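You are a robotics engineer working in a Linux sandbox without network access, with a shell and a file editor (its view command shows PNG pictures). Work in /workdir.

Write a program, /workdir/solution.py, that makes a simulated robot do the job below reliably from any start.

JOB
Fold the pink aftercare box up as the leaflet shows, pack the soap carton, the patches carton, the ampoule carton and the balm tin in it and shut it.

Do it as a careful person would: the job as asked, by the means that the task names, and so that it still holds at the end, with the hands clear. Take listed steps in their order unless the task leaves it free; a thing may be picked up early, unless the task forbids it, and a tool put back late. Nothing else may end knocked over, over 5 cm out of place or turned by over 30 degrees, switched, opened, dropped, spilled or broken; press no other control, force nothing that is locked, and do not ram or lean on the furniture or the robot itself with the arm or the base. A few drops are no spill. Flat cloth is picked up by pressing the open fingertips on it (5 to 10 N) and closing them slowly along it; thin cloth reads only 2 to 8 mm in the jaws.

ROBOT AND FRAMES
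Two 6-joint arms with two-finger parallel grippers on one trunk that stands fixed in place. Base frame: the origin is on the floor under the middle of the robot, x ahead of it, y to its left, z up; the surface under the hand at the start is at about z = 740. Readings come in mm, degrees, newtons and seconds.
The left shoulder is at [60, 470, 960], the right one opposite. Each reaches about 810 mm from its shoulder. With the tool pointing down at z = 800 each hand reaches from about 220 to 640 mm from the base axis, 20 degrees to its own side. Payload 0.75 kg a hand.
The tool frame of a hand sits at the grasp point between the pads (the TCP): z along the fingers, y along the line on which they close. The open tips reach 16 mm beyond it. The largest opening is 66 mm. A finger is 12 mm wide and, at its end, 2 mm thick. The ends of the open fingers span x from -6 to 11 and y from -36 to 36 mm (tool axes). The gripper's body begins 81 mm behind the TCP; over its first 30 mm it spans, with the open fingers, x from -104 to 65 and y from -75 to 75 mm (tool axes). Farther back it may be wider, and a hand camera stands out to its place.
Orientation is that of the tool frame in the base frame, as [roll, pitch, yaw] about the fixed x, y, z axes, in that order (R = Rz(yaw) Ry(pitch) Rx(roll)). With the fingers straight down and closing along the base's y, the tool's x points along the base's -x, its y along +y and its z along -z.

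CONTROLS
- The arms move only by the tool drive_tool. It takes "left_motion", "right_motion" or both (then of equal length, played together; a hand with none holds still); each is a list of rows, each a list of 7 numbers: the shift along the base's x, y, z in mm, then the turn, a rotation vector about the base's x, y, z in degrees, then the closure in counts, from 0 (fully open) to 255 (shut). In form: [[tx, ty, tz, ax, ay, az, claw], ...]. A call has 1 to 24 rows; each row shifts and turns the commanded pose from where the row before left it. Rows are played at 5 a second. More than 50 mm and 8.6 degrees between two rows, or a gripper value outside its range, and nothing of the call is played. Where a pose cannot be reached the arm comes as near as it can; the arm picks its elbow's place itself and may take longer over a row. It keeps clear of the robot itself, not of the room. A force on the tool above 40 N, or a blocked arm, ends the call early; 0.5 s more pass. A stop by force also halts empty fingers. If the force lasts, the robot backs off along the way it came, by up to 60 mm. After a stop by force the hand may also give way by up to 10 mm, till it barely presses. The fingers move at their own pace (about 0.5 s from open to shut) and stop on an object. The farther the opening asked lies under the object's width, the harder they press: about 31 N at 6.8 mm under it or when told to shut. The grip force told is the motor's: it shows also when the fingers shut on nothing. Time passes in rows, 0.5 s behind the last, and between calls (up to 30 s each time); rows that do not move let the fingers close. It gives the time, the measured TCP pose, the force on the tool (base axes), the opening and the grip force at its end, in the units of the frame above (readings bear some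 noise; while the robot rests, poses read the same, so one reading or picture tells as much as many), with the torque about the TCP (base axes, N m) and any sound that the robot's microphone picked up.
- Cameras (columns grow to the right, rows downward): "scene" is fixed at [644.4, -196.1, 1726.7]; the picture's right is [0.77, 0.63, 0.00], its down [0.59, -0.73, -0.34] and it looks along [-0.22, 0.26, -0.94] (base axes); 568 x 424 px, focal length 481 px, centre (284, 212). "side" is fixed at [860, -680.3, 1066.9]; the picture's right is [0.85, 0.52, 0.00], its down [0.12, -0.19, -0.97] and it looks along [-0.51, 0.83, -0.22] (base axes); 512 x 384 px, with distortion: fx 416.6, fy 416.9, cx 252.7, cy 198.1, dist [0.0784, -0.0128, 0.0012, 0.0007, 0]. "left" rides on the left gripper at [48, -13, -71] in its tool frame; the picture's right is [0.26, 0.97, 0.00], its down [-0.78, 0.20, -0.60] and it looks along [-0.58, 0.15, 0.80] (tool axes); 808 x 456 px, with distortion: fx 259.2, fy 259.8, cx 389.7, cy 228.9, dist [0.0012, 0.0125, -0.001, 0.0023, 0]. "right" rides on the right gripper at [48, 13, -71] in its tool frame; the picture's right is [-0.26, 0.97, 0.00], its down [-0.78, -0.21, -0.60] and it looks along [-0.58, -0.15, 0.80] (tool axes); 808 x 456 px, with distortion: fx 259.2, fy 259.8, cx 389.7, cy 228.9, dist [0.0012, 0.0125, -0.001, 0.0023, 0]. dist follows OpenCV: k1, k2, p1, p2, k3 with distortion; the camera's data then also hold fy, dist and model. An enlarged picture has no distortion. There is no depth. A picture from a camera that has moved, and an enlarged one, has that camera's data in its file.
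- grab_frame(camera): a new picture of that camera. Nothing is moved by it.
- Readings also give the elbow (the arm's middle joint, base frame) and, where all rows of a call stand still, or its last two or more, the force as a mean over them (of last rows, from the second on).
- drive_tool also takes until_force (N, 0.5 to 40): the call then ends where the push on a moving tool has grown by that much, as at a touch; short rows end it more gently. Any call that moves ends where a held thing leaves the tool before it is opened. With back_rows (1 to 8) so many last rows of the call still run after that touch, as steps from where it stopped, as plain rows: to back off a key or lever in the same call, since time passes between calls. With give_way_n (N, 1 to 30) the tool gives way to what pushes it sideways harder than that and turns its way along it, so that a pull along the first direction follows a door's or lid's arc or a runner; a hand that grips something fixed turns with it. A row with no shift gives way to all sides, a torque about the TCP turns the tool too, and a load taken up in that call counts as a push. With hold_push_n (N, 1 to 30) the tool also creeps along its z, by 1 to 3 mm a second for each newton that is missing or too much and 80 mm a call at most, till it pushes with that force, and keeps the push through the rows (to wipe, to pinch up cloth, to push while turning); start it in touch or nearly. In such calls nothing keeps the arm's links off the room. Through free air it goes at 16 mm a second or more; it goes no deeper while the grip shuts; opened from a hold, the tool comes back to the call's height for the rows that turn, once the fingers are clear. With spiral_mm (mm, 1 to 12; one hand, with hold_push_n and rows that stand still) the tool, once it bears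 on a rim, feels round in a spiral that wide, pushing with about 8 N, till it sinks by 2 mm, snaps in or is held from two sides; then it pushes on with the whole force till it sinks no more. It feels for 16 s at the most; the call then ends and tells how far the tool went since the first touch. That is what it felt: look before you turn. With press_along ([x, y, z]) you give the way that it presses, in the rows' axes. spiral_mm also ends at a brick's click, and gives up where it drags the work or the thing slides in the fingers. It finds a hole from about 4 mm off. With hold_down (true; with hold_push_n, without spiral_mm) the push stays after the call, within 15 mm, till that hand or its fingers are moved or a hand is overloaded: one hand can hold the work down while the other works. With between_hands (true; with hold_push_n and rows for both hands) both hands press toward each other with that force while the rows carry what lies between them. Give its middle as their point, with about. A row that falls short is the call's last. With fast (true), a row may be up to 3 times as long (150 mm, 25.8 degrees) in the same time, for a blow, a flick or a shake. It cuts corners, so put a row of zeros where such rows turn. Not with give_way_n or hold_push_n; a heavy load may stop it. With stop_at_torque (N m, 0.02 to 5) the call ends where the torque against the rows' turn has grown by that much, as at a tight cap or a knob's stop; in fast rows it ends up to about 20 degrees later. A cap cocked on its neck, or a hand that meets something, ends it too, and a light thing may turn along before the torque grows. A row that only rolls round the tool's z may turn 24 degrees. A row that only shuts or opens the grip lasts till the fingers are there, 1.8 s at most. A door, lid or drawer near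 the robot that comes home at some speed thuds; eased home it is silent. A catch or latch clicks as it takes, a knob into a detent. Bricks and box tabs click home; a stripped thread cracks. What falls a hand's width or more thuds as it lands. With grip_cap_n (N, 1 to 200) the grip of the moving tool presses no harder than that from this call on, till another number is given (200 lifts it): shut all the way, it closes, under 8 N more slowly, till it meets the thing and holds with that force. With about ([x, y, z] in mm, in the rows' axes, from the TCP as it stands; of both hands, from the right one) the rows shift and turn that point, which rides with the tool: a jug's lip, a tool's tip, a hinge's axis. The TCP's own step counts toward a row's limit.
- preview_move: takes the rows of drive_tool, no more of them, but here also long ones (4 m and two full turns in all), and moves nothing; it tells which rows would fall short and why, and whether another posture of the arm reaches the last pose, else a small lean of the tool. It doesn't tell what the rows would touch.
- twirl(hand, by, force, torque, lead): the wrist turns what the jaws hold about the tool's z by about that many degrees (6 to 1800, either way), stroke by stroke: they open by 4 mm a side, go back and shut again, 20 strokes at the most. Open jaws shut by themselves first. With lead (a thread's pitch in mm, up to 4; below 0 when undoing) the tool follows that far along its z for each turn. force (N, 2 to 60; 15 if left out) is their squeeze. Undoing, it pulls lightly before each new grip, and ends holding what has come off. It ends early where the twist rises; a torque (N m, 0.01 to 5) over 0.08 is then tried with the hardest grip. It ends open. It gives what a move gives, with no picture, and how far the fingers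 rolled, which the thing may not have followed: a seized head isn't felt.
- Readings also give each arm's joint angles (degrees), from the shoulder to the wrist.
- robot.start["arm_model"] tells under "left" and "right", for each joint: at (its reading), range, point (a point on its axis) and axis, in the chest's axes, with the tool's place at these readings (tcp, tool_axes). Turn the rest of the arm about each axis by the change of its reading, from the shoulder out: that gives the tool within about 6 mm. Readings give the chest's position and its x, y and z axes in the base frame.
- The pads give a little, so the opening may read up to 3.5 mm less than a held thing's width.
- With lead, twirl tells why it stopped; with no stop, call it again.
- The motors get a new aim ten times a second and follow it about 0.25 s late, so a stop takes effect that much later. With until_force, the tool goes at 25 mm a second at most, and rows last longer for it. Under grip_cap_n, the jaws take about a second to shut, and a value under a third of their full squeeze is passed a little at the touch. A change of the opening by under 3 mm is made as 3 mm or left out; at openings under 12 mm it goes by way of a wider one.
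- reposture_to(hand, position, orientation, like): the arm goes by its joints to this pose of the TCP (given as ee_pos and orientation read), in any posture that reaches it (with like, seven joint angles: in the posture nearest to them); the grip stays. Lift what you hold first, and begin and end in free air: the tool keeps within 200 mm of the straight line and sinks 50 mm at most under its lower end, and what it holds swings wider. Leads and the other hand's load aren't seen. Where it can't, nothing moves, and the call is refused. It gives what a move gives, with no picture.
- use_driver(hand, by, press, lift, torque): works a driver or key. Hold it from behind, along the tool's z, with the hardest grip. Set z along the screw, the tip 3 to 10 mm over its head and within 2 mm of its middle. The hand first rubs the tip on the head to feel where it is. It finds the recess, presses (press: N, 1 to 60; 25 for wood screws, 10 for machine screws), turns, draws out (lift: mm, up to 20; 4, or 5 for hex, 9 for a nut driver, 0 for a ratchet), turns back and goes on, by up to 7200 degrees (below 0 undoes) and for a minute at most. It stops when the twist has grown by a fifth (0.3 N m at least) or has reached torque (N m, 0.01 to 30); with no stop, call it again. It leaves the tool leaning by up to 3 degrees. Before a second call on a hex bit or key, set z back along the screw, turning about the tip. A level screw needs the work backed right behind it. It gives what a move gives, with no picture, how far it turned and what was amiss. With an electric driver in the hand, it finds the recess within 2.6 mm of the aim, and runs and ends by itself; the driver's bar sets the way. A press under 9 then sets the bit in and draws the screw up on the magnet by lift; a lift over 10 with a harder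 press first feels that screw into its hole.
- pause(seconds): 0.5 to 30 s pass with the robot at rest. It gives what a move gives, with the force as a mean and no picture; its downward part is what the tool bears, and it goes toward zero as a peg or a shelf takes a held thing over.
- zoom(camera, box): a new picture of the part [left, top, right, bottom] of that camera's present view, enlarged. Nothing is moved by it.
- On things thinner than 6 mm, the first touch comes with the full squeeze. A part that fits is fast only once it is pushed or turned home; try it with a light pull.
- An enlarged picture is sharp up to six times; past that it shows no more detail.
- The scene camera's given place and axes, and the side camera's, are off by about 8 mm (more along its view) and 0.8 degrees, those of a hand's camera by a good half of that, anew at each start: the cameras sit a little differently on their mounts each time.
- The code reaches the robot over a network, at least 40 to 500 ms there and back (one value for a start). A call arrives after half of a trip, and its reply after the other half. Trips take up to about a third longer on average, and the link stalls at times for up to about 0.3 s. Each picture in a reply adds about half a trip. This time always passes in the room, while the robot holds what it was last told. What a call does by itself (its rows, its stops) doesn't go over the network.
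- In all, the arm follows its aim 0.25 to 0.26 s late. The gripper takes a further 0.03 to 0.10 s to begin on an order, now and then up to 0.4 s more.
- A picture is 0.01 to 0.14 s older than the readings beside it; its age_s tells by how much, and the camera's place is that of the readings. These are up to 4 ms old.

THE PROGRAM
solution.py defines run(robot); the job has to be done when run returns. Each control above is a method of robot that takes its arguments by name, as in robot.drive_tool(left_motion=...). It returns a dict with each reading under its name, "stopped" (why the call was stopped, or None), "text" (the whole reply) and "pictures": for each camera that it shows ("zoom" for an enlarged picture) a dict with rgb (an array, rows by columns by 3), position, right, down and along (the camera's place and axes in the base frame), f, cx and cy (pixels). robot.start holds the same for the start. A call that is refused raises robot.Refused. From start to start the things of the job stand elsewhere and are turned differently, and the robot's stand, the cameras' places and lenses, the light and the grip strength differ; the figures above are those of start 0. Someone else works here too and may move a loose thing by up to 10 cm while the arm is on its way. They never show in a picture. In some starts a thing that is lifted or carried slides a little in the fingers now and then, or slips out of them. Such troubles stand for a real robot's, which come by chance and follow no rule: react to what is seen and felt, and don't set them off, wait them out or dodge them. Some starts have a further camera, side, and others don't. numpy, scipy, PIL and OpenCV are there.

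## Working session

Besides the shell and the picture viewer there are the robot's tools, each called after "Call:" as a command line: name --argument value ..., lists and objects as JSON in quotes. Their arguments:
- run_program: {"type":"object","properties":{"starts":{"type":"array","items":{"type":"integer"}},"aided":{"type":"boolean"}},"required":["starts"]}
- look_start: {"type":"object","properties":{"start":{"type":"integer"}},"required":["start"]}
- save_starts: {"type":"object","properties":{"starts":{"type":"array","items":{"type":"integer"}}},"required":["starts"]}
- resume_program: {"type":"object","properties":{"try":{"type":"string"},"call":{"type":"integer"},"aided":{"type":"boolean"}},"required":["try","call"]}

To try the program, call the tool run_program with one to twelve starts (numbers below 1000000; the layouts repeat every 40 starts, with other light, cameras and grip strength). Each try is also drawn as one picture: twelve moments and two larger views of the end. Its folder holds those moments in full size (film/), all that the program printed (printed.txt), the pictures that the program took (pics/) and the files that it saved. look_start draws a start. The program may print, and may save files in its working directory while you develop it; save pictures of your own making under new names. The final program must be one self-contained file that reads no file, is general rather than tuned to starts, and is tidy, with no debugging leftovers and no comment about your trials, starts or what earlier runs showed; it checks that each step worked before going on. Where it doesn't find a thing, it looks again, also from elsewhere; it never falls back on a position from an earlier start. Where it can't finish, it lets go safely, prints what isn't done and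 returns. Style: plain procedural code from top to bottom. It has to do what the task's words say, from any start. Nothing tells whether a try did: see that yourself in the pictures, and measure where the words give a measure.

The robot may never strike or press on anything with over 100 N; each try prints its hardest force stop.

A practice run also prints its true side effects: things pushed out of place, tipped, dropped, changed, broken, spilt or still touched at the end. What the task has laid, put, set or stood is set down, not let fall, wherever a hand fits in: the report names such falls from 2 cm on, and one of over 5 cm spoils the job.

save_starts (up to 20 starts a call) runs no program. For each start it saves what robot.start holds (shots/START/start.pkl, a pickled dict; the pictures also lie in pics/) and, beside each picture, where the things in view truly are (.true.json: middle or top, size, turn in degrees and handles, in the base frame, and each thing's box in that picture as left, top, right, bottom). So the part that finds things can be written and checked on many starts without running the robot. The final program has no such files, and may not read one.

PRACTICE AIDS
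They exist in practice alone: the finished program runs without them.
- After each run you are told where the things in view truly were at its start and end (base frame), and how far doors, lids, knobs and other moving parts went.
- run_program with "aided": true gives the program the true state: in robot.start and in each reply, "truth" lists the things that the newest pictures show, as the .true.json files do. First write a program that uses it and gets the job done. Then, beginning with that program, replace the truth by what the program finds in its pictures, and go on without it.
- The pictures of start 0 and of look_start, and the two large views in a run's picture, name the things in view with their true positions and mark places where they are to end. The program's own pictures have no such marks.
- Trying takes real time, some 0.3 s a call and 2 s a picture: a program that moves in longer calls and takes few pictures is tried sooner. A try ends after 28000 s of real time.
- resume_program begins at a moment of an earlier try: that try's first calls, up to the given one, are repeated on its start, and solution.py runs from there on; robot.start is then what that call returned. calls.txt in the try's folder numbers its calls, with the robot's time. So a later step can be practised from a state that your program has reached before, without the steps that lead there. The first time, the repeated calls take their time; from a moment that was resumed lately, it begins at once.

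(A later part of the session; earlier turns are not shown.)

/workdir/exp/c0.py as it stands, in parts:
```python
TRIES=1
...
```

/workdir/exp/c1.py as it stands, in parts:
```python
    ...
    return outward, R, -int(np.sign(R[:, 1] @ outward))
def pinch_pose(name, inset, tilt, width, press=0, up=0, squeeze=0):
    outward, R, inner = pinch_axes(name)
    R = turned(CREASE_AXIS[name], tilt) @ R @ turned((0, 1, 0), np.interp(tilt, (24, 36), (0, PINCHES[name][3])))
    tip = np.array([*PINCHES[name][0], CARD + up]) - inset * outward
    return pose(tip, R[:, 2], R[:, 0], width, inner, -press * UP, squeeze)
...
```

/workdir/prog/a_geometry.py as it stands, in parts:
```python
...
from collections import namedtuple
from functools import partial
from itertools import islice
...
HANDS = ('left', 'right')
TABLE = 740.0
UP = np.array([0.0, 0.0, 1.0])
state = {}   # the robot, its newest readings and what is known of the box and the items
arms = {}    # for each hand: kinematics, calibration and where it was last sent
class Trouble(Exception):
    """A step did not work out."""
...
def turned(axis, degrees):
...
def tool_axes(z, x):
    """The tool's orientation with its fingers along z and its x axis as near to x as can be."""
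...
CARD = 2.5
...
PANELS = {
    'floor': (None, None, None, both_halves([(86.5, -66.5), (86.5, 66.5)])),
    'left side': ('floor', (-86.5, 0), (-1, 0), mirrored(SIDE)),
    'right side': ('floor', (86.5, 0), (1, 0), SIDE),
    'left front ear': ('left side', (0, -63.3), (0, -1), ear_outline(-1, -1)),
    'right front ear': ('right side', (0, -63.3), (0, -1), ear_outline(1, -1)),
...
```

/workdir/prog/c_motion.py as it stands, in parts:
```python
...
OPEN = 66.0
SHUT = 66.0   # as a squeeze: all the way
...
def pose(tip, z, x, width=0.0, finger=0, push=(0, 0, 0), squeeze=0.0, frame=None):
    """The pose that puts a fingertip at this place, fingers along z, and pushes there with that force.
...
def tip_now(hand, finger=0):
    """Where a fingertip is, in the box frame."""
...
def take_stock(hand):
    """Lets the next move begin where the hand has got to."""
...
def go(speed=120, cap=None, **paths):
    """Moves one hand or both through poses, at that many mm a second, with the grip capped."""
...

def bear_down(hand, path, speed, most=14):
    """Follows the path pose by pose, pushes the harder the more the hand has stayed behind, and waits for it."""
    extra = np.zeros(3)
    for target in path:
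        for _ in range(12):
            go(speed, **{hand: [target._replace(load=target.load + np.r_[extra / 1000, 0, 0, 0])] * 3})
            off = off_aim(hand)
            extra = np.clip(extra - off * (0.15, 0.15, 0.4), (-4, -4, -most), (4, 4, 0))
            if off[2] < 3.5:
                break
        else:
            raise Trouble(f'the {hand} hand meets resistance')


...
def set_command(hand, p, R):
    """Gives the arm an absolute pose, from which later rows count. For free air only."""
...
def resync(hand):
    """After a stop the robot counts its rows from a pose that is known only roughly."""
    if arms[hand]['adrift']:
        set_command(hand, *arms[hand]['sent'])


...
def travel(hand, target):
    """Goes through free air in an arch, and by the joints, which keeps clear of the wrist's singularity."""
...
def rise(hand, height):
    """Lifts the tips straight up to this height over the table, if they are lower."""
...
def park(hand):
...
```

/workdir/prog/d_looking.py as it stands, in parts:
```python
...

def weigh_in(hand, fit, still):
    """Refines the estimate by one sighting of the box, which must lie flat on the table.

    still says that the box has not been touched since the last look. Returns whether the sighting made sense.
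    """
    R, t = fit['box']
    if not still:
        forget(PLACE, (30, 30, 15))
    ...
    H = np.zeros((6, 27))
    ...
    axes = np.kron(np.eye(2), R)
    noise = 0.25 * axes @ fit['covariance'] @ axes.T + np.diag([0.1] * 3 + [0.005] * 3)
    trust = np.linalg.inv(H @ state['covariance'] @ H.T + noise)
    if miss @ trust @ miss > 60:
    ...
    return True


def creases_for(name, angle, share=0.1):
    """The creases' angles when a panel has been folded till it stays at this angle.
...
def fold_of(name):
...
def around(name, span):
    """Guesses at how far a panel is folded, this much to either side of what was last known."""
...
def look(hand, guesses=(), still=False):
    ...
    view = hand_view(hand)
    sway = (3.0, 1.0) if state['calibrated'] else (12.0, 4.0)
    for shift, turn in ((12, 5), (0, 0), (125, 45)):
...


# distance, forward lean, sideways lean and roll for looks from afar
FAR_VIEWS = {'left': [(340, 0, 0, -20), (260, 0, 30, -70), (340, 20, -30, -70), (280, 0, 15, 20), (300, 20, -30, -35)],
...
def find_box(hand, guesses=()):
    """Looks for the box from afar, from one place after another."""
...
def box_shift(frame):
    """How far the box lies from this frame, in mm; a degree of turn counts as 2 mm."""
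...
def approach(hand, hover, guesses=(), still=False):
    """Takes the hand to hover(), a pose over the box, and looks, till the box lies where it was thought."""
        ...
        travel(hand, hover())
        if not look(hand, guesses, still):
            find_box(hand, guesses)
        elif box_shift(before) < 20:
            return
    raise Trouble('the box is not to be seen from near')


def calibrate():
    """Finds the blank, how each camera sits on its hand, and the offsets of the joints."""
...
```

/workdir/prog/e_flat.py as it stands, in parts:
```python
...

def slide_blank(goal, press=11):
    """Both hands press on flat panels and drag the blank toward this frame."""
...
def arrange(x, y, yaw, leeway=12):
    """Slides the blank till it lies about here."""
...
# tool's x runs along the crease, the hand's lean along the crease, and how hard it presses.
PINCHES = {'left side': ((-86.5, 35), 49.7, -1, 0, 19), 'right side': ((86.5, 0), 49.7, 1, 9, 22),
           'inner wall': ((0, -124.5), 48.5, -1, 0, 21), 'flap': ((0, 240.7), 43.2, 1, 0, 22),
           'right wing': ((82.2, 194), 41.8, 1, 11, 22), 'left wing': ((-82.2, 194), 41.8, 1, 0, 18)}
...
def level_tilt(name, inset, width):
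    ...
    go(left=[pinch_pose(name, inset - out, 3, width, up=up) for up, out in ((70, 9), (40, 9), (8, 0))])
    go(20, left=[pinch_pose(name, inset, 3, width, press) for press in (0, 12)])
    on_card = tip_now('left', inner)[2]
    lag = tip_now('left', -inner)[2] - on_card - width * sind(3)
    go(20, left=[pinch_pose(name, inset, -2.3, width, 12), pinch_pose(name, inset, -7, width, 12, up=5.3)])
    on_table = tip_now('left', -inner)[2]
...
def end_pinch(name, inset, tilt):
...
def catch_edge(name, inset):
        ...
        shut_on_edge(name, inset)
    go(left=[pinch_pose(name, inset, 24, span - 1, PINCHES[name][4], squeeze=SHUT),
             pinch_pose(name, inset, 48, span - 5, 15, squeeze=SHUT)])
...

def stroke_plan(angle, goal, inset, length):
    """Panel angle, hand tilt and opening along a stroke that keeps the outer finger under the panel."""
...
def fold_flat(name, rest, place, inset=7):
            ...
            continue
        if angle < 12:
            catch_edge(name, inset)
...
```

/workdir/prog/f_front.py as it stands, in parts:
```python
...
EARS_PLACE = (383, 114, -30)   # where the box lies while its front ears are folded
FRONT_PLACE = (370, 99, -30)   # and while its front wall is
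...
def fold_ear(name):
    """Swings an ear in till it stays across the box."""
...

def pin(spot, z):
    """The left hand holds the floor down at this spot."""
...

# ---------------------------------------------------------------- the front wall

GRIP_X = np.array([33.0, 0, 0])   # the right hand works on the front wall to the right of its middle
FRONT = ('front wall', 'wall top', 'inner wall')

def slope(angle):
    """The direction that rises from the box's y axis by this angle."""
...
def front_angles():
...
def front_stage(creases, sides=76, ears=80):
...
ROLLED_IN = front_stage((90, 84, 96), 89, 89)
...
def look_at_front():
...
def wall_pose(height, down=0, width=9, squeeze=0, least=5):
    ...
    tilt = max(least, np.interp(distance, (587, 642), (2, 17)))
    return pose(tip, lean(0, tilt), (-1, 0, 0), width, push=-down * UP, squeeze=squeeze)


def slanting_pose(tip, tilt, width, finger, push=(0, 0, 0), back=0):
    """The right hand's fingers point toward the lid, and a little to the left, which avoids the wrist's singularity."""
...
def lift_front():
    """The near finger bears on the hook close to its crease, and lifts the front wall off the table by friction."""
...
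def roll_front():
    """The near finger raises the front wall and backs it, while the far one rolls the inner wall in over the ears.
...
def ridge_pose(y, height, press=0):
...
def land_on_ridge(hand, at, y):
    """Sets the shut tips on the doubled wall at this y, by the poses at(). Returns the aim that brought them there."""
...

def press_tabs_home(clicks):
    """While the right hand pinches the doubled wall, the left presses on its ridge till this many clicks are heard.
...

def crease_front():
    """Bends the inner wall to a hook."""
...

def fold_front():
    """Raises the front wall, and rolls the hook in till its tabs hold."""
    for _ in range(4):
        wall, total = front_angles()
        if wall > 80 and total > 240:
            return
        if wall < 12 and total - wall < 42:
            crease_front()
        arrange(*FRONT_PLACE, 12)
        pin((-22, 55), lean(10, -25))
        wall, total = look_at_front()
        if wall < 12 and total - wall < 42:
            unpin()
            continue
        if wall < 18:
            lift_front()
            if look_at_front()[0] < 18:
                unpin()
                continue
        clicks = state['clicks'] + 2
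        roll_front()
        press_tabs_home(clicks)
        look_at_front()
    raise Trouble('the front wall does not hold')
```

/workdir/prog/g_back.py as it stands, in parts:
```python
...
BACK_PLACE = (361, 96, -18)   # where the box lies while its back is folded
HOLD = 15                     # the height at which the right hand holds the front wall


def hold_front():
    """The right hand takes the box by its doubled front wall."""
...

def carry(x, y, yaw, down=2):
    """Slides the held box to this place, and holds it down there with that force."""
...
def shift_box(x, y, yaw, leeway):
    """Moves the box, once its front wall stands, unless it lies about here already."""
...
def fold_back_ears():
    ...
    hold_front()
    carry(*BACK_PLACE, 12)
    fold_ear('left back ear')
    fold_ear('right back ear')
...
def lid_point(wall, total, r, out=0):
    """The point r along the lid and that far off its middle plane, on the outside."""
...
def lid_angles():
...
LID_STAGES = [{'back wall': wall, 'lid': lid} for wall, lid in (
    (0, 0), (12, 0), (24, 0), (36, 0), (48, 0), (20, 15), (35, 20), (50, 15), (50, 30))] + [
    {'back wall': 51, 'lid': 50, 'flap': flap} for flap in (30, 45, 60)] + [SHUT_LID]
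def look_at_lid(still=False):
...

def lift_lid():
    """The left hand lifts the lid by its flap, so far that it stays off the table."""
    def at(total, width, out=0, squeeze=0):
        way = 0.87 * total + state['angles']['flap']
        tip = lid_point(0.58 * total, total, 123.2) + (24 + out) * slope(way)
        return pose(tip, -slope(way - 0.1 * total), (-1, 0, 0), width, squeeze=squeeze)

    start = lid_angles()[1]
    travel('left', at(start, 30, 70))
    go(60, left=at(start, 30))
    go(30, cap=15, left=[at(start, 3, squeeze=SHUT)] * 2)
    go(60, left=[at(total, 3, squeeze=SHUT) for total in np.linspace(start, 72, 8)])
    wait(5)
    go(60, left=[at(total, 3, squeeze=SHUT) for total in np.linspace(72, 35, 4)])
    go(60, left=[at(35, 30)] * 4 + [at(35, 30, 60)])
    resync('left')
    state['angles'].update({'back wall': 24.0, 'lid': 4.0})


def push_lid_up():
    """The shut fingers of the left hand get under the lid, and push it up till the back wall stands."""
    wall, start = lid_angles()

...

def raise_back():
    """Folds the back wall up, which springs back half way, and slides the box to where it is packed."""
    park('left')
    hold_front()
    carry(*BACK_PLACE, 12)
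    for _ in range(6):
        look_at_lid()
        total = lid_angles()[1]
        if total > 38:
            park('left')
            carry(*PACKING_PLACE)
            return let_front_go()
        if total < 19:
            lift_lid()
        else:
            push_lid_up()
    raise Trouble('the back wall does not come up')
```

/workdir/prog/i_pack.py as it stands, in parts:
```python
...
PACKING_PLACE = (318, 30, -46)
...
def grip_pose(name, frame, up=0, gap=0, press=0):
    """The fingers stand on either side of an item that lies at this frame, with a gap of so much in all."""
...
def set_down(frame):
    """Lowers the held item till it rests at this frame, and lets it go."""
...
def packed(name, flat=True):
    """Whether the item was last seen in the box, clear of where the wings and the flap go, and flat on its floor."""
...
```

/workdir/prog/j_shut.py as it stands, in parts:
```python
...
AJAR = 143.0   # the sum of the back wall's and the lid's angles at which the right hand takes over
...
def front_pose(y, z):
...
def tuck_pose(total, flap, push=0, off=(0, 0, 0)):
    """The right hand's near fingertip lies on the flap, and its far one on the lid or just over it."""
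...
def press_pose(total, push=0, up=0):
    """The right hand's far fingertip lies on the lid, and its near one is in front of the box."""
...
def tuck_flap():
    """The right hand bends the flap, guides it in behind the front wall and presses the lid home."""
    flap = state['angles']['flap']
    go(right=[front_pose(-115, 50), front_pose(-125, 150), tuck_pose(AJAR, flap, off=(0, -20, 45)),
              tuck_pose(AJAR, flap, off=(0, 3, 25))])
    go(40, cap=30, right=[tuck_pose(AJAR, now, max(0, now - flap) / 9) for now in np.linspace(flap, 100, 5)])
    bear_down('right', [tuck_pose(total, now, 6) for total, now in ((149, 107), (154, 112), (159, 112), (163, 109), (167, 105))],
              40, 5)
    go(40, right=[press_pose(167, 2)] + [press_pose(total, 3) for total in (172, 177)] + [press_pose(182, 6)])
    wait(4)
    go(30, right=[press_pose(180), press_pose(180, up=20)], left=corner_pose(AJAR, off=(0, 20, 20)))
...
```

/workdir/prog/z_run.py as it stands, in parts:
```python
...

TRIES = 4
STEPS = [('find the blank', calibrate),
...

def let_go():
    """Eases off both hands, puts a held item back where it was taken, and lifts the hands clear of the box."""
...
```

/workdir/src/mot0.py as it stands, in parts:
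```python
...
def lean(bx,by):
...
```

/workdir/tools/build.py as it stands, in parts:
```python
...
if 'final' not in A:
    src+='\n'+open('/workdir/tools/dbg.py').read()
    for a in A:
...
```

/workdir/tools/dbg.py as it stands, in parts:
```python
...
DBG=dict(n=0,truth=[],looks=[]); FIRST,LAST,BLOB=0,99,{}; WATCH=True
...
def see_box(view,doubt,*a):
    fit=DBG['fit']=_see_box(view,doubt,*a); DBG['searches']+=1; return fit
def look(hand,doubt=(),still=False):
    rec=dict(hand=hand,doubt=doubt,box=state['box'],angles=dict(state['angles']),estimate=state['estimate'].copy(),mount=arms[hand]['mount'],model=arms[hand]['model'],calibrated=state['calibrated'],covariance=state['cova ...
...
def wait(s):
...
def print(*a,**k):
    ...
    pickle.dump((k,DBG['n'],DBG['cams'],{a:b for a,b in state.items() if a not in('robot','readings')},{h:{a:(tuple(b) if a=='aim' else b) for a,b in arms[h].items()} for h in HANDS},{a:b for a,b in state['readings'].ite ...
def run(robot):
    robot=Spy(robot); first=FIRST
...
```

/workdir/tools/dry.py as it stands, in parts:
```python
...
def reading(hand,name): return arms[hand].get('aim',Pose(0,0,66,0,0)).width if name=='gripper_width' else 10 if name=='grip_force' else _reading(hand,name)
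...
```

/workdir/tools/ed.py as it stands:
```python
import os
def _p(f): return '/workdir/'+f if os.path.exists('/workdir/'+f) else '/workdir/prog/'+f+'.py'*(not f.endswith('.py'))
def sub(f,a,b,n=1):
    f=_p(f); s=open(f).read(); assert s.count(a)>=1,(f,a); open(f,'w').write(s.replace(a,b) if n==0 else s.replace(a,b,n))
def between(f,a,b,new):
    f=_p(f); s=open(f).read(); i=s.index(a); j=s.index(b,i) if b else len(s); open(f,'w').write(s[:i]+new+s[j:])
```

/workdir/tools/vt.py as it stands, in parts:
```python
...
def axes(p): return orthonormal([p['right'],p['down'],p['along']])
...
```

```bash
cd /workdir && cp -r prog /tmp/prog_088 && cat > /tmp/e.py <<'EOF'
exec(open('tools/ed.py').read())
# 1, 2
between('e_flat',"PINCHES = {","def pinch_pose",'''PINCHES = {'left side': ((-86.5, 35), 49.7, -1, 0, 26), 'right side': ((86.5, 0), 49.7, 1, 9, 26),
           'inner wall': ((0, -124.5), 48.5, -1, 0, 24), 'flap': ((0, 240.7), 43.2, 1, 0, 24),
           'right wing': ((82.2, 194), 41.8, 1, 11, 26), 'left wing': ((-82.2, 194), 41.8, 1, 0, 25)}


def pinch_lean(name):
    """The lean keeps the wrist off its singularity, but a leaning tip slips off an edge that lies flat."""
    return PINCHES[name][3] * (fold_of(name) > 4.5)


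def pinch_axes(name):
    """The way out from the crease, the hand's axes when upright, and which finger is the inner one."""
    outward = np.array([*PANELS[name][2], 0.0])
    R = tool_axes(-UP, PINCHES[name][2] * np.cross(UP, outward))
    return outward, R @ turned((0, 1, 0), pinch_lean(name)), -int(np.sign(R[:, 1] @ outward))


''')
between('e_flat',"    go(left=[pinch_pose(name, inset, 24, span - 1","def stroke_plan",'''    path, tilt, rest = [pinch_pose(name, inset, 22, span - 1, PINCHES[name][4], squeeze=SHUT)], 22, 9.0
    if pinch_lean(name) == PINCHES[name][3]:
        path, tilt, rest = path + [pinch_pose(name, inset, 48, span - 5, 19, squeeze=SHUT)], 48, 26.0
    go(left=path)
    if reading('left', 'gripper_width') > span - 20:
        wait(4)
    caught = reading('left', 'gripper_width') > span - 20
    if not caught:
        go(left=pinch_pose(name, inset, tilt, path[-1].width, up=5, squeeze=SHUT))
    end_pinch(name, inset, tilt)
    state['angles'].update(creases_for(name, rest if caught else 4.0))


''')
sub('e_flat',"for press in (0, 12)]","for press in (0, 13)]")
sub('e_flat',"-2.3, width, 12), pinch_pose(name, inset, -7, width, 12, up=5.3)","-2.3, width, 13), pinch_pose(name, inset, -7, width, 13, up=5.3)")
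sub('e_flat',"def slide_blank(goal, press=11)","def slide_blank(goal, press=13)")
sub('e_flat',"if angle < 12:","if angle < 19:")
# 3, 4, 5
sub('d_looking','''def weigh_in(hand, fit, still):''','''def box_is_held():
    return reading('right', 'grip_force') > 4 and reading('right', 'gripper_width') > 4 and not arms['right']['holds']


def weigh_in(hand, fit, still):''')
sub('d_looking','''    noise = 0.25 * axes @ fit['covariance'] @ axes.T + np.diag([0.1] * 3 + [0.005] * 3)
''','''    # a box that is held by its front wall may rock by some degrees about that wall's ridge
    rocking = box_is_held() * axes @ (0, 2.9, 3.3, 3, 0, 0)
    noise = 0.25 * axes @ fit['covariance'] @ axes.T + np.outer(rocking, rocking) + np.diag([0.1] * 3 + [0.005] * 3)
''')
between('d_looking',"    sway = (3.0, 1.0) if","# distance, forward lean",'''    sway = (5.0, 3.0) if box_is_held() else (3.0, 1.0) if state['calibrated'] else (12.0, 4.0)
    fits = []
    for shift, turn, enough in ((12, 5, 0.88), (0, 0, 0.7), (125, 45, 0.7)):
        fits.append(see_box(view, guesses, shift, turn, sway))
        for fit in sorted(fits, key=lambda fit: -fit['score']):
            if fit['found'] >= 30 and fit['share'] > enough and fit['sure'] < 5 and weigh_in(hand, fit, still):
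                state['angles'] = fit['angles']
                return True
    return False


''')
between('d_looking',"        if not look(hand, guesses, still):\n            find_box","def calibrate",'''        if not look(hand, guesses, still):
            break
        if box_shift(before) < 20:
            return
    raise Trouble('the box is not to be seen from near')


''')
# pin for either hand
between('f_front',"def pin(spot, z):","# ---------------------------------------------------------------- the front wall",'''def pin(hand, spot, z, x=(0, -1, 0)):
    """The shut fingers hold the floor down at this spot."""
    def at(up, press=0, width=0):
        return pose((*spot, CARD + 2 + up), z, x, width, push=-press * UP)

    before = state['box']
    approach(hand, lambda: at(110, width=OPEN))
    if box_shift(before) > 20:
        raise Trouble('the box has been moved')
    go(**{hand: [at(95)] * 5 + [at(12)]})
    go(25, **{hand: [at(0), at(0, 20)]})


def unpin(hand):
    go(**{hand: arms[hand]['aim']._replace(load=np.zeros(6))})
    rise(hand, 95)


def fold_front_ears():
    arrange(*EARS_PLACE, 10)
    pin('left', (-5, 45), lean(10, -22))
    fold_ear('right front ear')
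    fold_ear('left front ear')
    park('right')
    unpin('left')


''')
between('f_front',"def press_tabs_home(clicks):","def crease_front",'''def press_tabs_home():
    """While the right hand pinches the doubled wall, the left presses on its ridge till both tabs have clicked.

    The hard pinch brings the tabs over their slots; they sink in as it eases.
    """
    aside, pinch = pose((-120, 0, 115), lean(21, -10), (0, -1, 0)), arms['right']['aim']
    unpin('left')
    go(left=[aside, aside._replace(width=OPEN)])
    state['angles'].update(front_stage((90, 60, 119), 88, 89))
    look('left')
    state['angles'].update(ROLLED_IN)
    go(left=[aside, ridge_pose(-60, 90)])
    for y in (-61, -61.5, -59.5, -63.5, -58, -65):
        aim = land_on_ridge('left', ridge_pose, y)
        for _ in range(3):
            if state['clicks'] < 2 and tip_now('left')[2] > 48:
                go(30, cap=200, right=[pinch] * 10)
                go(25, left=ridge_pose(aim, 54, 26))
                go(30, right=[pinch._replace(width=reading('right', 'gripper_width') + 5, squeeze=0)] * 15)
        if state['clicks'] >= 2:
            break
    go(30, right=[pinch._replace(width=40, load=np.zeros(6), squeeze=0)] * 2)
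    wait(4)
    go(left=[ridge_pose(aim, 56), ridge_pose(aim, 90), aside])
    rise('right', 90)


''')
between('f_front',"def fold_front():",None,'''def fold_front():
    """Raises the front wall, and rolls the hook in till its tabs hold."""
    for tries in range(5):
        wall, total = front_angles()
        if wall > 80 and total > 240 and (state['clicks'] >= 2 or tries == 4):
            return
        if wall < 12 and total - wall < 42:
            crease_front()
        if wall < 60:
            arrange(*FRONT_PLACE, 12)
        pin('left', (-22, 55), lean(10, -25))
        wall, total = look_at_front()
        if wall < 18 and (wall >= 12 or total - wall >= 42):
            lift_front()
            wall, total = look_at_front()
        if wall < 18:
            unpin('left')
            continue
        if wall > 80 and total > 240:
            hold_front()
        else:
            state['clicks'] = 0
            roll_front()
        press_tabs_home()
        look_at_front()
    raise Trouble('the front wall does not hold')
''')
sub('f_front',"width, push=-down * UP, squeeze=squeeze)","width, push=(0, 0.2 * down, -down), squeeze=squeeze)")
# 7
sub('g_back',"    carry(*BACK_PLACE, 12)\n    fold_ear","    carry(*BACK_PLACE, 14)\n    fold_ear")
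sub('g_back',"(48, 0), (20, 15), (35, 20), (50, 15), (50, 30))] + [","(48, 0), (10, 30), (10, 45), (20, 15), (35, 20), (50, 15), (50, 30))] + [")
between('g_back',"def lift_lid():","def push_lid_up",'''def lift_lid():
    """The left hand lifts the lid by its flap and keeps it taut, so that the crease under the back wall breaks."""
    def at(angles, width, out=0, pull=0, squeeze=0):
        wall, total = angles
        way = total - 0.16 * wall + state['angles']['flap']
        tip = lid_point(wall, total, 123.2) + (24 + out) * slope(way)
        return pose(tip, -slope(way - 0.12 * wall), (-1, 0, 0), width, push=pull * slope(total), squeeze=squeeze)

    start, bent = lid_angles(), max(0, state['angles']['lid'])
    top, rest = (60, 72 + bent / 3), (29, 35 + bent / 2)
    travel('left', at(start, 30, 70))
    go(60, left=at(start, 30))
    go(30, cap=15, left=[at(start, 3, squeeze=SHUT)] * 2)
    go(60, left=[at(angles, 3, pull=min(7, 3 + bent / 6), squeeze=SHUT) for angles in np.linspace(start, top, 8)])
    wait(5)
    go(60, left=[at(angles, 3, squeeze=SHUT) for angles in np.linspace(top, rest, 4)])
    go(60, left=[at(rest, 30)] * 4 + [at(rest, 30, 60)])
    resync('left')
    state['angles'].update({'back wall': 26.0, 'lid': 2 + bent / 2})


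''')
between('g_back',"def raise_back():",None,'''def raise_back():
    """Folds the back wall up, which springs back half way, and slides the box to where it is packed."""
    shift_box(*BACK_PLACE, 20)
    park('left')
    pin('right', (0, 8), lean(0, 30), (-1, 0, 0))
    for tries in range(6):
        look_at_lid()
        wall = lid_angles()[0]
        if wall > 38 - tries:
            park('left')
            unpin('right')
            return shift_box(*PACKING_PLACE, 10)
        if wall < 17:
            lift_lid()
        else:
            push_lid_up()
    raise Trouble('the back wall does not come up')
''')
# 8
sub('j_shut',"> 11:","> 18:")
between('j_shut',"    flap = state['angles']['flap']\n    go(right=[front_pose(-115","    bear_down(",'''    flap = state['angles']['flap']
    go(right=[front_pose(-115, 50), front_pose(-125, 130)._replace(width=OPEN)])
    state['angles'].update({'back wall': 90, 'lid': AJAR - 90})
    look('right', around('lid', 10))
    start = np.clip(lid_angles()[1], 130, 148)
    go(right=[tuck_pose(start, flap, off=(0, -20, 45)), tuck_pose(start, flap, off=(0, 3, 25))])
    go(40, cap=30, right=[tuck_pose(start, now, max(0, now - flap) / 9) for now in np.linspace(flap, 100, 5)])
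''')
sub('j_shut',"press_pose(182, 6)","press_pose(182, 7)")
# 5
sub('z_run',"TRIES = 4","TRIES = 5")
between('z_run',"def let_go():","def run(robot)",'''def ease_off():
    """Takes the load off both hands, and puts a held item back where it was taken."""
    go(40, **{hand: [arms[hand]['aim']] * 3 for hand in HANDS})
    name = arms['right']['holds']
    if name:
        rise('right', 90)
        travel('right', grip_pose(name, state['items'][name], 80))
        set_down(state['items'][name])


def withdraw(hand):
    here = arms[hand]['aim']
    here = here._replace(width=min(OPEN, here.width + 20))
    if here.p[2] < TABLE + 200:
        go(40, **{hand: [here] * 5 + [here._replace(p=here.p - 55 * here.R[:, 2])]})
    rise(hand, 150)
    park(hand)


def let_go():
    """Takes the hands clear of the box, the upper one first."""
    hands = sorted(HANDS, key=lambda hand: -reading(hand, 'ee_pos')[2])
    for move in (ease_off, partial(withdraw, hands[0]), partial(withdraw, hands[1])):
        for hand in HANDS:
            take_stock(hand)
        with suppress(Trouble, state['robot'].Refused):
            move()


def attempt(name, step):
    """Does one step; after trouble it lets go, finds the box anew and tries again."""
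    for tries in range(TRIES):
        try:
            if tries and state['calibrated']:
                park('right')
                find_box('left', state['guesses'])
                park('left')
            step()
            return True
        except (Trouble, state['robot'].Refused) as trouble:
            print(f'Could not {name}: {trouble}')
            let_go()
    return False


''')
sub('a_geometry',"from functools import partial","from contextlib import suppress\nfrom functools import partial")
sub('c_motion','''    if arms[hand]['adrift']:
        set_command(hand, *arms[hand]['sent'])''','''    if arms[hand]['adrift']:
        with suppress(state['robot'].Refused):
            set_command(hand, *arms[hand]['sent'])''')
sub('tools/dbg.py',"""def look(hand,doubt=(),still=False):""","""_weigh_in=weigh_in
def weigh_in(hand,fit,still):
    r=_weigh_in(hand,fit,still)
    if r: DBG['fit']=fit
    return r
def look(hand,doubt=(),still=False):""")
EOF
python /tmp/e.py && python tools/build.py && cat tools/dry.py | head -120; ls tools exp
```

```text
# dry run of the program: reach, wrist pitch, clearances. usage: dry.py [x y yaw] [noise]
import sys,glob,os,pickle,numpy as np
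from scipy.spatial.distance import cdist
os.chdir('/tmp')
for f_ in sorted(glob.glob('/workdir/prog/[a-z]_*.py')): exec(open(f_).read())
exec(open('/workdir/tools/body.py').read())
A_=[float(a) for a in sys.argv[1:]]; START=A_[:3] or (338,89,-21); NOISE=A_[3] if len(A_)>3 else 0; rng=np.random.default_rng(int(A_[4]) if len(A_)>4 else 0)
cur={}; worst={}; LIM=dict(pitch=12,elbow=26,table=12,plat=15,lim=8,hands=22,body=8,fly=10); where=['']
def box_points():
    fr=panel_frames(state['angles']); return np.vstack([placed(fr,EDGE_PANEL,EDGE_PLACE),placed(fr,FACE_PANEL,FACE_PLACE)])@state['box'][0].T+state['box'][1]
def check(h,q,w,flying):
    p,R,J,P=chain(arms[h]['model'],q); b=BODY[h]@R.T+p; f=finger_points(w)@R.T+p; arm=np.linspace(P[2],P[4],12); a=np.vstack([b,f]); cur[h]=(a,arm); rg=arms[h]['model']['range']
    m={'pitch':abs(np.degrees(q[4])),'elbow':np.degrees(q[2]),'table':b[:,2].min()-740,'plat':np.hypot(np.maximum(a[:,0]-190,0),np.maximum(a[:,2]-833,0)).min(),'lim':np.degrees(np.minimum(q-rg[:,0],rg[:,1]-q).min())}; jl=np.minimum(q-rg[:,0],rg[:,1]-q).argmin()
    if 'box' in state:
        B=box_points()[::2]; m['body']=cdist(b[::2],B).min()
        if flying: m['fly']=cdist(f,B).min()
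    o=cur.get('left' if h=='right' else 'right')
    if o: m['hands']=min(cdist(a[::2],o[0][::2]).min(),cdist(a,o[1]).min()-30,cdist(arm,o[0]).min()-30,cdist(arm,o[1]).min()-60)
    for k,v in m.items():
        if v<LIM[k]: key=(where[0],h[0],k+str(jl)*(k=='lim')); worst[key]=min(worst.get(key,1e9),round(v))
_cf=commands_for
def commands_for(hand,path,speed,rows=None):
    names=[]; f=sys._getframe(1)
    while f and f.f_code.co_name!='<module>': names.append(f.f_code.co_name); f=f.f_back
    where[0]='<'.join([n for n in names if n[0]!='<' and n not in('go','attempt')][:3]); q=arms[hand]['q']; w=arms[hand]['aim'].width
    out=_cf(hand,path,speed,rows); M=arms[hand]['model']
    for p,R,c in out[::-1][::2][::-1]:
        q=solve_joints(M,p,R,q)[0]; check(hand,q,max(66*(1-c/255),path[-1].width if path[-1].squeeze else 0),'travel' in names)
    return out
FRICTION*=0; CALLS=[0]
if os.environ.get("CMD"): LIM.update(hands=32,plat=20,body=-1,table=-99,fly=-1,lim=3)
else: SAG*=0; YIELD*=0
class Fake:
    start=pickle.load(open('/workdir/shots/5/start.pkl','rb')); Refused=KeyError
    def drive_tool(s,**k): CALLS[0]+=1; return {**s.start,'stopped':None,'text':''}
    reposture_to=pause=drive_tool
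def read_joints(hand): return arms[hand]['q'] if 'q' in arms[hand] else posture(hand,Pose(*arms[hand]['sent'],0,0,0))[0]
_reading=reading
def reading(hand,name): return arms[hand].get('aim',Pose(0,0,66,0,0)).width if name=='gripper_width' else 10 if name=='grip_force' else _reading(hand,name)
PIC=dict(rgb=np.full((456,808,3),200,np.uint8),f=259.2,fy=259.8,cx=389.7,cy=228.9,dist=[0,0,0,0,0]); Fake.grab_frame=lambda s,camera:{'pictures':{camera:PIC}}
def fit_mount(hand,view): return True
def find_steps(image,valid,pixels,normals,reach): return np.zeros(len(pixels)),np.full(len(pixels),.5)
def true_joints(hand): return arms[hand]['q']
LOOKS=os.environ.get('LOOKS')
def look(hand,doubt=(),still=False):
    CALLS[0]+=2; doubt={k:1 for g in doubt for k in g}
    if 'seen' not in state: state.update(seen=1,box=flat_frame(*START))
    if LOOKS and state['calibrated']:
        v=hand_view(hand); o=cur.get('left' if hand=='right' else 'right')
        if o:
            px,ins=to_pixels(v,(o[0]-v['t'])@v['R']); m=np.zeros(v['open'].shape,np.uint8)
            for p,d in zip(px[ins],np.linalg.norm(o[0]-v['t'],axis=1)[ins]): cv2.circle(m,(int(p[0]),int(p[1])),int(259*9/d)+1,1,-1)
            hide(v,m)
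        A=state['angles']; fit=fit_box(v,state['box'],A,{n:2.0 if abs(A[n])>3 else 0.7 for n in A}|dict.fromkeys(doubt or {},6.0),(3.,1.)); f=sys._getframe(1)
        while f.f_code.co_name in('approach','<genexpr>','<lambda>','look'): f=f.f_back
        sp=np.sqrt(np.diag(fit['covariance'])) if fit['found'] else np.zeros(6)
        print('   look',f.f_code.co_name,hand[0],fit['found'],sp.round(1).tolist(),' '.join(f"{n}:{fit['spread'][n]:.1f}" for n in doubt or {}))
    return True
if os.path.exists('/workdir/tools/dry_extra.py'): exec(open('/workdir/tools/dry_extra.py').read())
start_up(Fake())
for name,step in STEPS:
    try: step()
    except Trouble as e: print('TROUBLE',name,where[0],e); break
    if worst: print(name,CALLS[0],' | '.join(f'{k[0]} {k[1]} {k[2]}={v}' for k,v in worst.items()))
    worst.clear()
print('calls',CALLS[0])
exp:
c0.py
c1.py
cal.py
caldata.pkl
catch.py
e1.py
e2.py
e3.py
e4.py
e5.py
e6.py
front.py
itemdata.py
j_shut_A.txt
peekroll.py
peekshut.py
push_lid_old.txt
two.py

tools:
body.py
build.py
catches.py
clear.py
contact.py
dbg.py
dry.py
dry_extra.keep
dry_extra.py
ed.py
evali.py
evalv.py
fingerfit.py
forces.py
it.py
l.sh
last.py
lastpics.py
margin.py
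mk.py
off.py
pics.py
ridge.py
servo.py
show.py
showi.py
step.sh
tr.sh
util.py
vt.py
```

```bash
cd /workdir && cat > /tmp/e.py <<'EOF'
exec(open('tools/ed.py').read())
s=open('prog/g_back.py').read()
i=s.index('def hold_front():'); j=s.index('def carry(')
hf=s[i:j]
sub('g_back',hf,'')
sub('g_back',"HOLD = 15                     # the height at which the right hand holds the front wall\n",'')
sub('f_front',"FRONT = ('front wall'","HOLD = 15                         # and holds it at this height, once it stands\nFRONT = ('front wall'")
sub('f_front',"def slanting_pose(",hf+"def slanting_pose(")
EOF
python /tmp/e.py; cat tools/dry_extra.py; LOOKS=1 timeout 550 python tools/dry.py 2>&1 | cut -c1-330 | tail -70
```

```text
import json
_look=look
def look(hand,doubt=(),still=False):
    for n in EARS:
        if state['angles'][n]==70: state['angles'][n]=80.
    return _look(hand,doubt,still)
WORLD={}
for f in glob.glob('/workdir/shots/%s/pics/*.true.json'%os.environ.get('LAYOUT',5)):
    j=json.load(open(f))
    for t in j if isinstance(j,list) else j.get('things',j):
        if t['name'] in ITEMS: WORLD[t['name']]=item_frame(t['name'],np.array(t['centre'])-UP*ITEMS[t['name']].size[2]/2,t['yaw'])
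def look_for(name,near,span,*o):
    CALLS[0]+=2; state['items'].setdefault(name,WORLD[name]); return True
def tell(n):
    g=globals()[n]
    def f(*a): print('  ',n,*[x for x in a if isinstance(x,(str,int))]); return g(*a)
    globals()[n]=f
tell('rake'); tell('move_aside')
   look look_at_panel l 122 [0.5, 0.4, 0.6, 0.4, 0.4, 0.2] wall top:4.0 inner wall:4.5
   look look_at_panel l 120 [0.5, 0.4, 0.5, 0.3, 0.4, 0.2] wall top:4.2 inner wall:5.0
   look look_at_panel l 122 [0.5, 0.4, 0.6, 0.4, 0.4, 0.2] wall top:4.1 inner wall:3.9
   look slide_blank l 106 [1.3, 0.6, 2.1, 0.7, 0.7, 0.3] 
   look arrange l 107 [1.3, 0.6, 2.1, 0.7, 0.7, 0.3] 
   look pin l 186 [0.6, 0.5, 1.1, 0.4, 0.3, 0.2] 
   look look_at_front r 155 [0.9, 0.7, 1.6, 0.4, 0.7, 0.2] front wall:2.1 wall top:4.5 inner wall:4.1 left side:6.0 right side:1.2 left front ear:1.2 right front ear:0.7
   look look_at_front r 138 [1.0, 0.8, 1.8, 0.4, 0.9, 0.2] front wall:2.0 wall top:4.4 inner wall:4.6 left side:6.0 right side:1.2 left front ear:1.2 right front ear:0.7
   look press_tabs_home l 214 [0.4, 0.4, 1.2, 0.5, 0.3, 0.1] 
   look look_at_front r 132 [1.3, 0.6, 1.7, 0.5, 0.6, 0.3] front wall:1.5 wall top:6.0 inner wall:6.0 left side:6.0 right side:1.3 left front ear:6.0 right front ear:6.0
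   look pin l 174 [0.7, 0.6, 1.3, 0.5, 0.3, 0.2] 
   look look_at_front r 103 [1.3, 0.6, 1.7, 0.5, 0.8, 0.3] front wall:1.5 wall top:6.0 inner wall:6.0 left side:6.0 right side:1.4 left front ear:6.0 right front ear:6.0
   look hold_front r 101 [1.2, 1.4, 2.1, 0.5, 0.8, 0.3] 
   look press_tabs_home l 216 [0.4, 0.4, 1.2, 0.5, 0.3, 0.1] 
   look look_at_front r 132 [1.3, 0.6, 1.7, 0.5, 0.6, 0.3] front wall:1.5 wall top:6.0 inner wall:6.0 left side:6.0 right side:1.3 left front ear:6.0 right front ear:6.0
   look pin l 174 [0.7, 0.6, 1.3, 0.5, 0.3, 0.2] 
   look look_at_front r 103 [1.3, 0.6, 1.7, 0.5, 0.8, 0.3] front wall:1.5 wall top:6.0 inner wall:6.0 left side:6.0 right side:1.4 left front ear:6.0 right front ear:6.0
   look hold_front r 101 [1.2, 1.4, 2.1, 0.5, 0.8, 0.3] 
   look press_tabs_home l 216 [0.4, 0.4, 1.2, 0.5, 0.3, 0.1] 
   look look_at_front r 132 [1.3, 0.6, 1.7, 0.5, 0.6, 0.3] front wall:1.5 wall top:6.0 inner wall:6.0 left side:6.0 right side:1.3 left front ear:6.0 right front ear:6.0
   look pin l 174 [0.7, 0.6, 1.3, 0.5, 0.3, 0.2] 
   look look_at_front r 103 [1.3, 0.6, 1.7, 0.5, 0.8, 0.3] front wall:1.5 wall top:6.0 inner wall:6.0 left side:6.0 right side:1.4 left front ear:6.0 right front ear:6.0
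   look hold_front r 101 [1.2, 1.4, 2.1, 0.5, 0.8, 0.3] 
   look press_tabs_home l 216 [0.4, 0.4, 1.2, 0.5, 0.3, 0.1] 
   look look_at_front r 132 [1.3, 0.6, 1.7, 0.5, 0.6, 0.3] front wall:1.5 wall top:6.0 inner wall:6.0 left side:6.0 right side:1.3 left front ear:6.0 right front ear:6.0
roll the front wall in 628 lift_front<fold_front r table=12
   look hold_front r 115 [1.1, 1.3, 2.1, 0.5, 0.7, 0.2] 
   look fold_ear l 159 [0.7, 1.1, 1.3, 0.4, 0.4, 0.2] left back ear:0.7
   look fold_ear l 170 [0.7, 0.8, 1.3, 0.4, 0.4, 0.2] left back ear:1.0
   look fold_ear l 186 [0.8, 0.6, 1.2, 0.4, 0.3, 0.2] right back ear:6.0
   look fold_ear l 218 [0.6, 0.5, 1.1, 0.3, 0.3, 0.2] right back ear:0.8
   look look_at_panel l 271 [0.6, 0.4, 0.6, 0.3, 0.2, 0.2] right wing:1.4
   look look_at_panel l 263 [0.3, 0.2, 0.5, 0.3, 0.2, 0.1] right wing:2.0
   look look_at_panel l 261 [0.3, 0.2, 0.5, 0.3, 0.2, 0.1] right wing:4.6
   look look_at_panel l 267 [0.3, 0.2, 0.5, 0.3, 0.2, 0.1] right wing:0.8
   look look_at_panel l 267 [0.3, 0.2, 0.5, 0.3, 0.2, 0.1] right wing:0.6
   look look_at_panel l 109 [1.3, 0.3, 1.6, 0.7, 0.6, 0.3] left wing:1.7
   look look_at_panel l 109 [1.2, 0.3, 1.6, 0.7, 0.6, 0.3] left wing:3.6
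   look look_at_panel l 109 [1.2, 0.3, 1.5, 0.7, 0.6, 0.2] left wing:1.1
   look look_at_panel l 106 [1.2, 0.3, 1.5, 0.7, 0.6, 0.3] left wing:1.0
crease the wings 760 bend_panel<fold_flat<fold_wings l table=12
   look look_at_panel l 97 [1.7, 0.5, 2.0, 0.7, 0.7, 0.4] flap:2.1
   look look_at_panel l 94 [1.7, 0.5, 2.0, 0.7, 0.7, 0.4] flap:2.9
   look look_at_panel l 95 [1.7, 0.6, 2.0, 0.7, 0.7, 0.4] flap:1.6
   look pin r 146 [1.1, 0.9, 1.5, 0.4, 0.4, 0.2] 
   look look_at_lid l 156 [1.3, 0.7, 1.9, 0.8, 0.6, 0.4] back wall:2.5 lid:2.8 flap:1.9
   look look_at_lid l 138 [0.9, 0.6, 1.6, 0.8, 0.5, 0.4] back wall:1.9 lid:2.6 flap:1.4
   look look_at_lid l 136 [0.9, 0.7, 1.7, 0.8, 0.5, 0.3] back wall:1.5 lid:2.0 flap:1.1
   look hold_front r 87 [1.2, 1.4, 2.0, 0.7, 0.8, 0.3] 
fold the back wall up 830 push_lid_up<raise_back l table=9
   look put_in_box r 86 [0.5, 0.7, 0.9, 0.4, 0.4, 0.2] 
   move_aside balm tin
   rake patches carton 80
   look put_in_box r 87 [0.5, 0.7, 0.9, 0.4, 0.3, 0.2] 
pack the patches carton 922 rake<f<pack r lim1=2
   move_aside balm tin
   rake ampoule carton 100
   look put_in_box r 71 [0.7, 0.7, 1.0, 0.5, 0.5, 0.4] 
pack the ampoule carton 970 rake<f<pack r lim1=3
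   look put_in_box r 112 [0.4, 0.2, 0.7, 0.4, 0.2, 0.2] 
pack the balm tin 990 set_down<put_in_box<pack r plat=11
   look hold_front r 87 [1.2, 1.4, 2.0, 0.7, 0.8, 0.3] 
   look shut_lid r 295 [0.3, 0.5, 0.6, 0.3, 0.2, 0.2] flap:2.7
   look look_at_lid l 178 [0.9, 0.6, 1.2, 0.6, 0.4, 0.3] back wall:1.4 lid:1.9 flap:1.1
   look tuck_flap r 152 [0.4, 0.6, 0.7, 0.5, 0.3, 0.4] lid:1.7
   look look_at_lid l 109 [1.5, 1.4, 2.1, 0.8, 0.9, 0.6] back wall:1.7 lid:1.7 flap:6.0
   look settle_front r 184 [0.3, 0.5, 0.5, 0.3, 0.4, 0.3] 
   look look_at_lid l 109 [1.5, 1.4, 2.1, 0.8, 0.9, 0.6] back wall:1.7 lid:1.7 flap:6.0
shut the lid 1050 swing_lid_over<shut_lid r plat=7 | swing_lid_over<shut_lid l body=1 | tuck_flap<shut_lid r plat=6
calls 1050
```

```bash
cd /workdir && python tools/build.py
```

```text
(no output)
```

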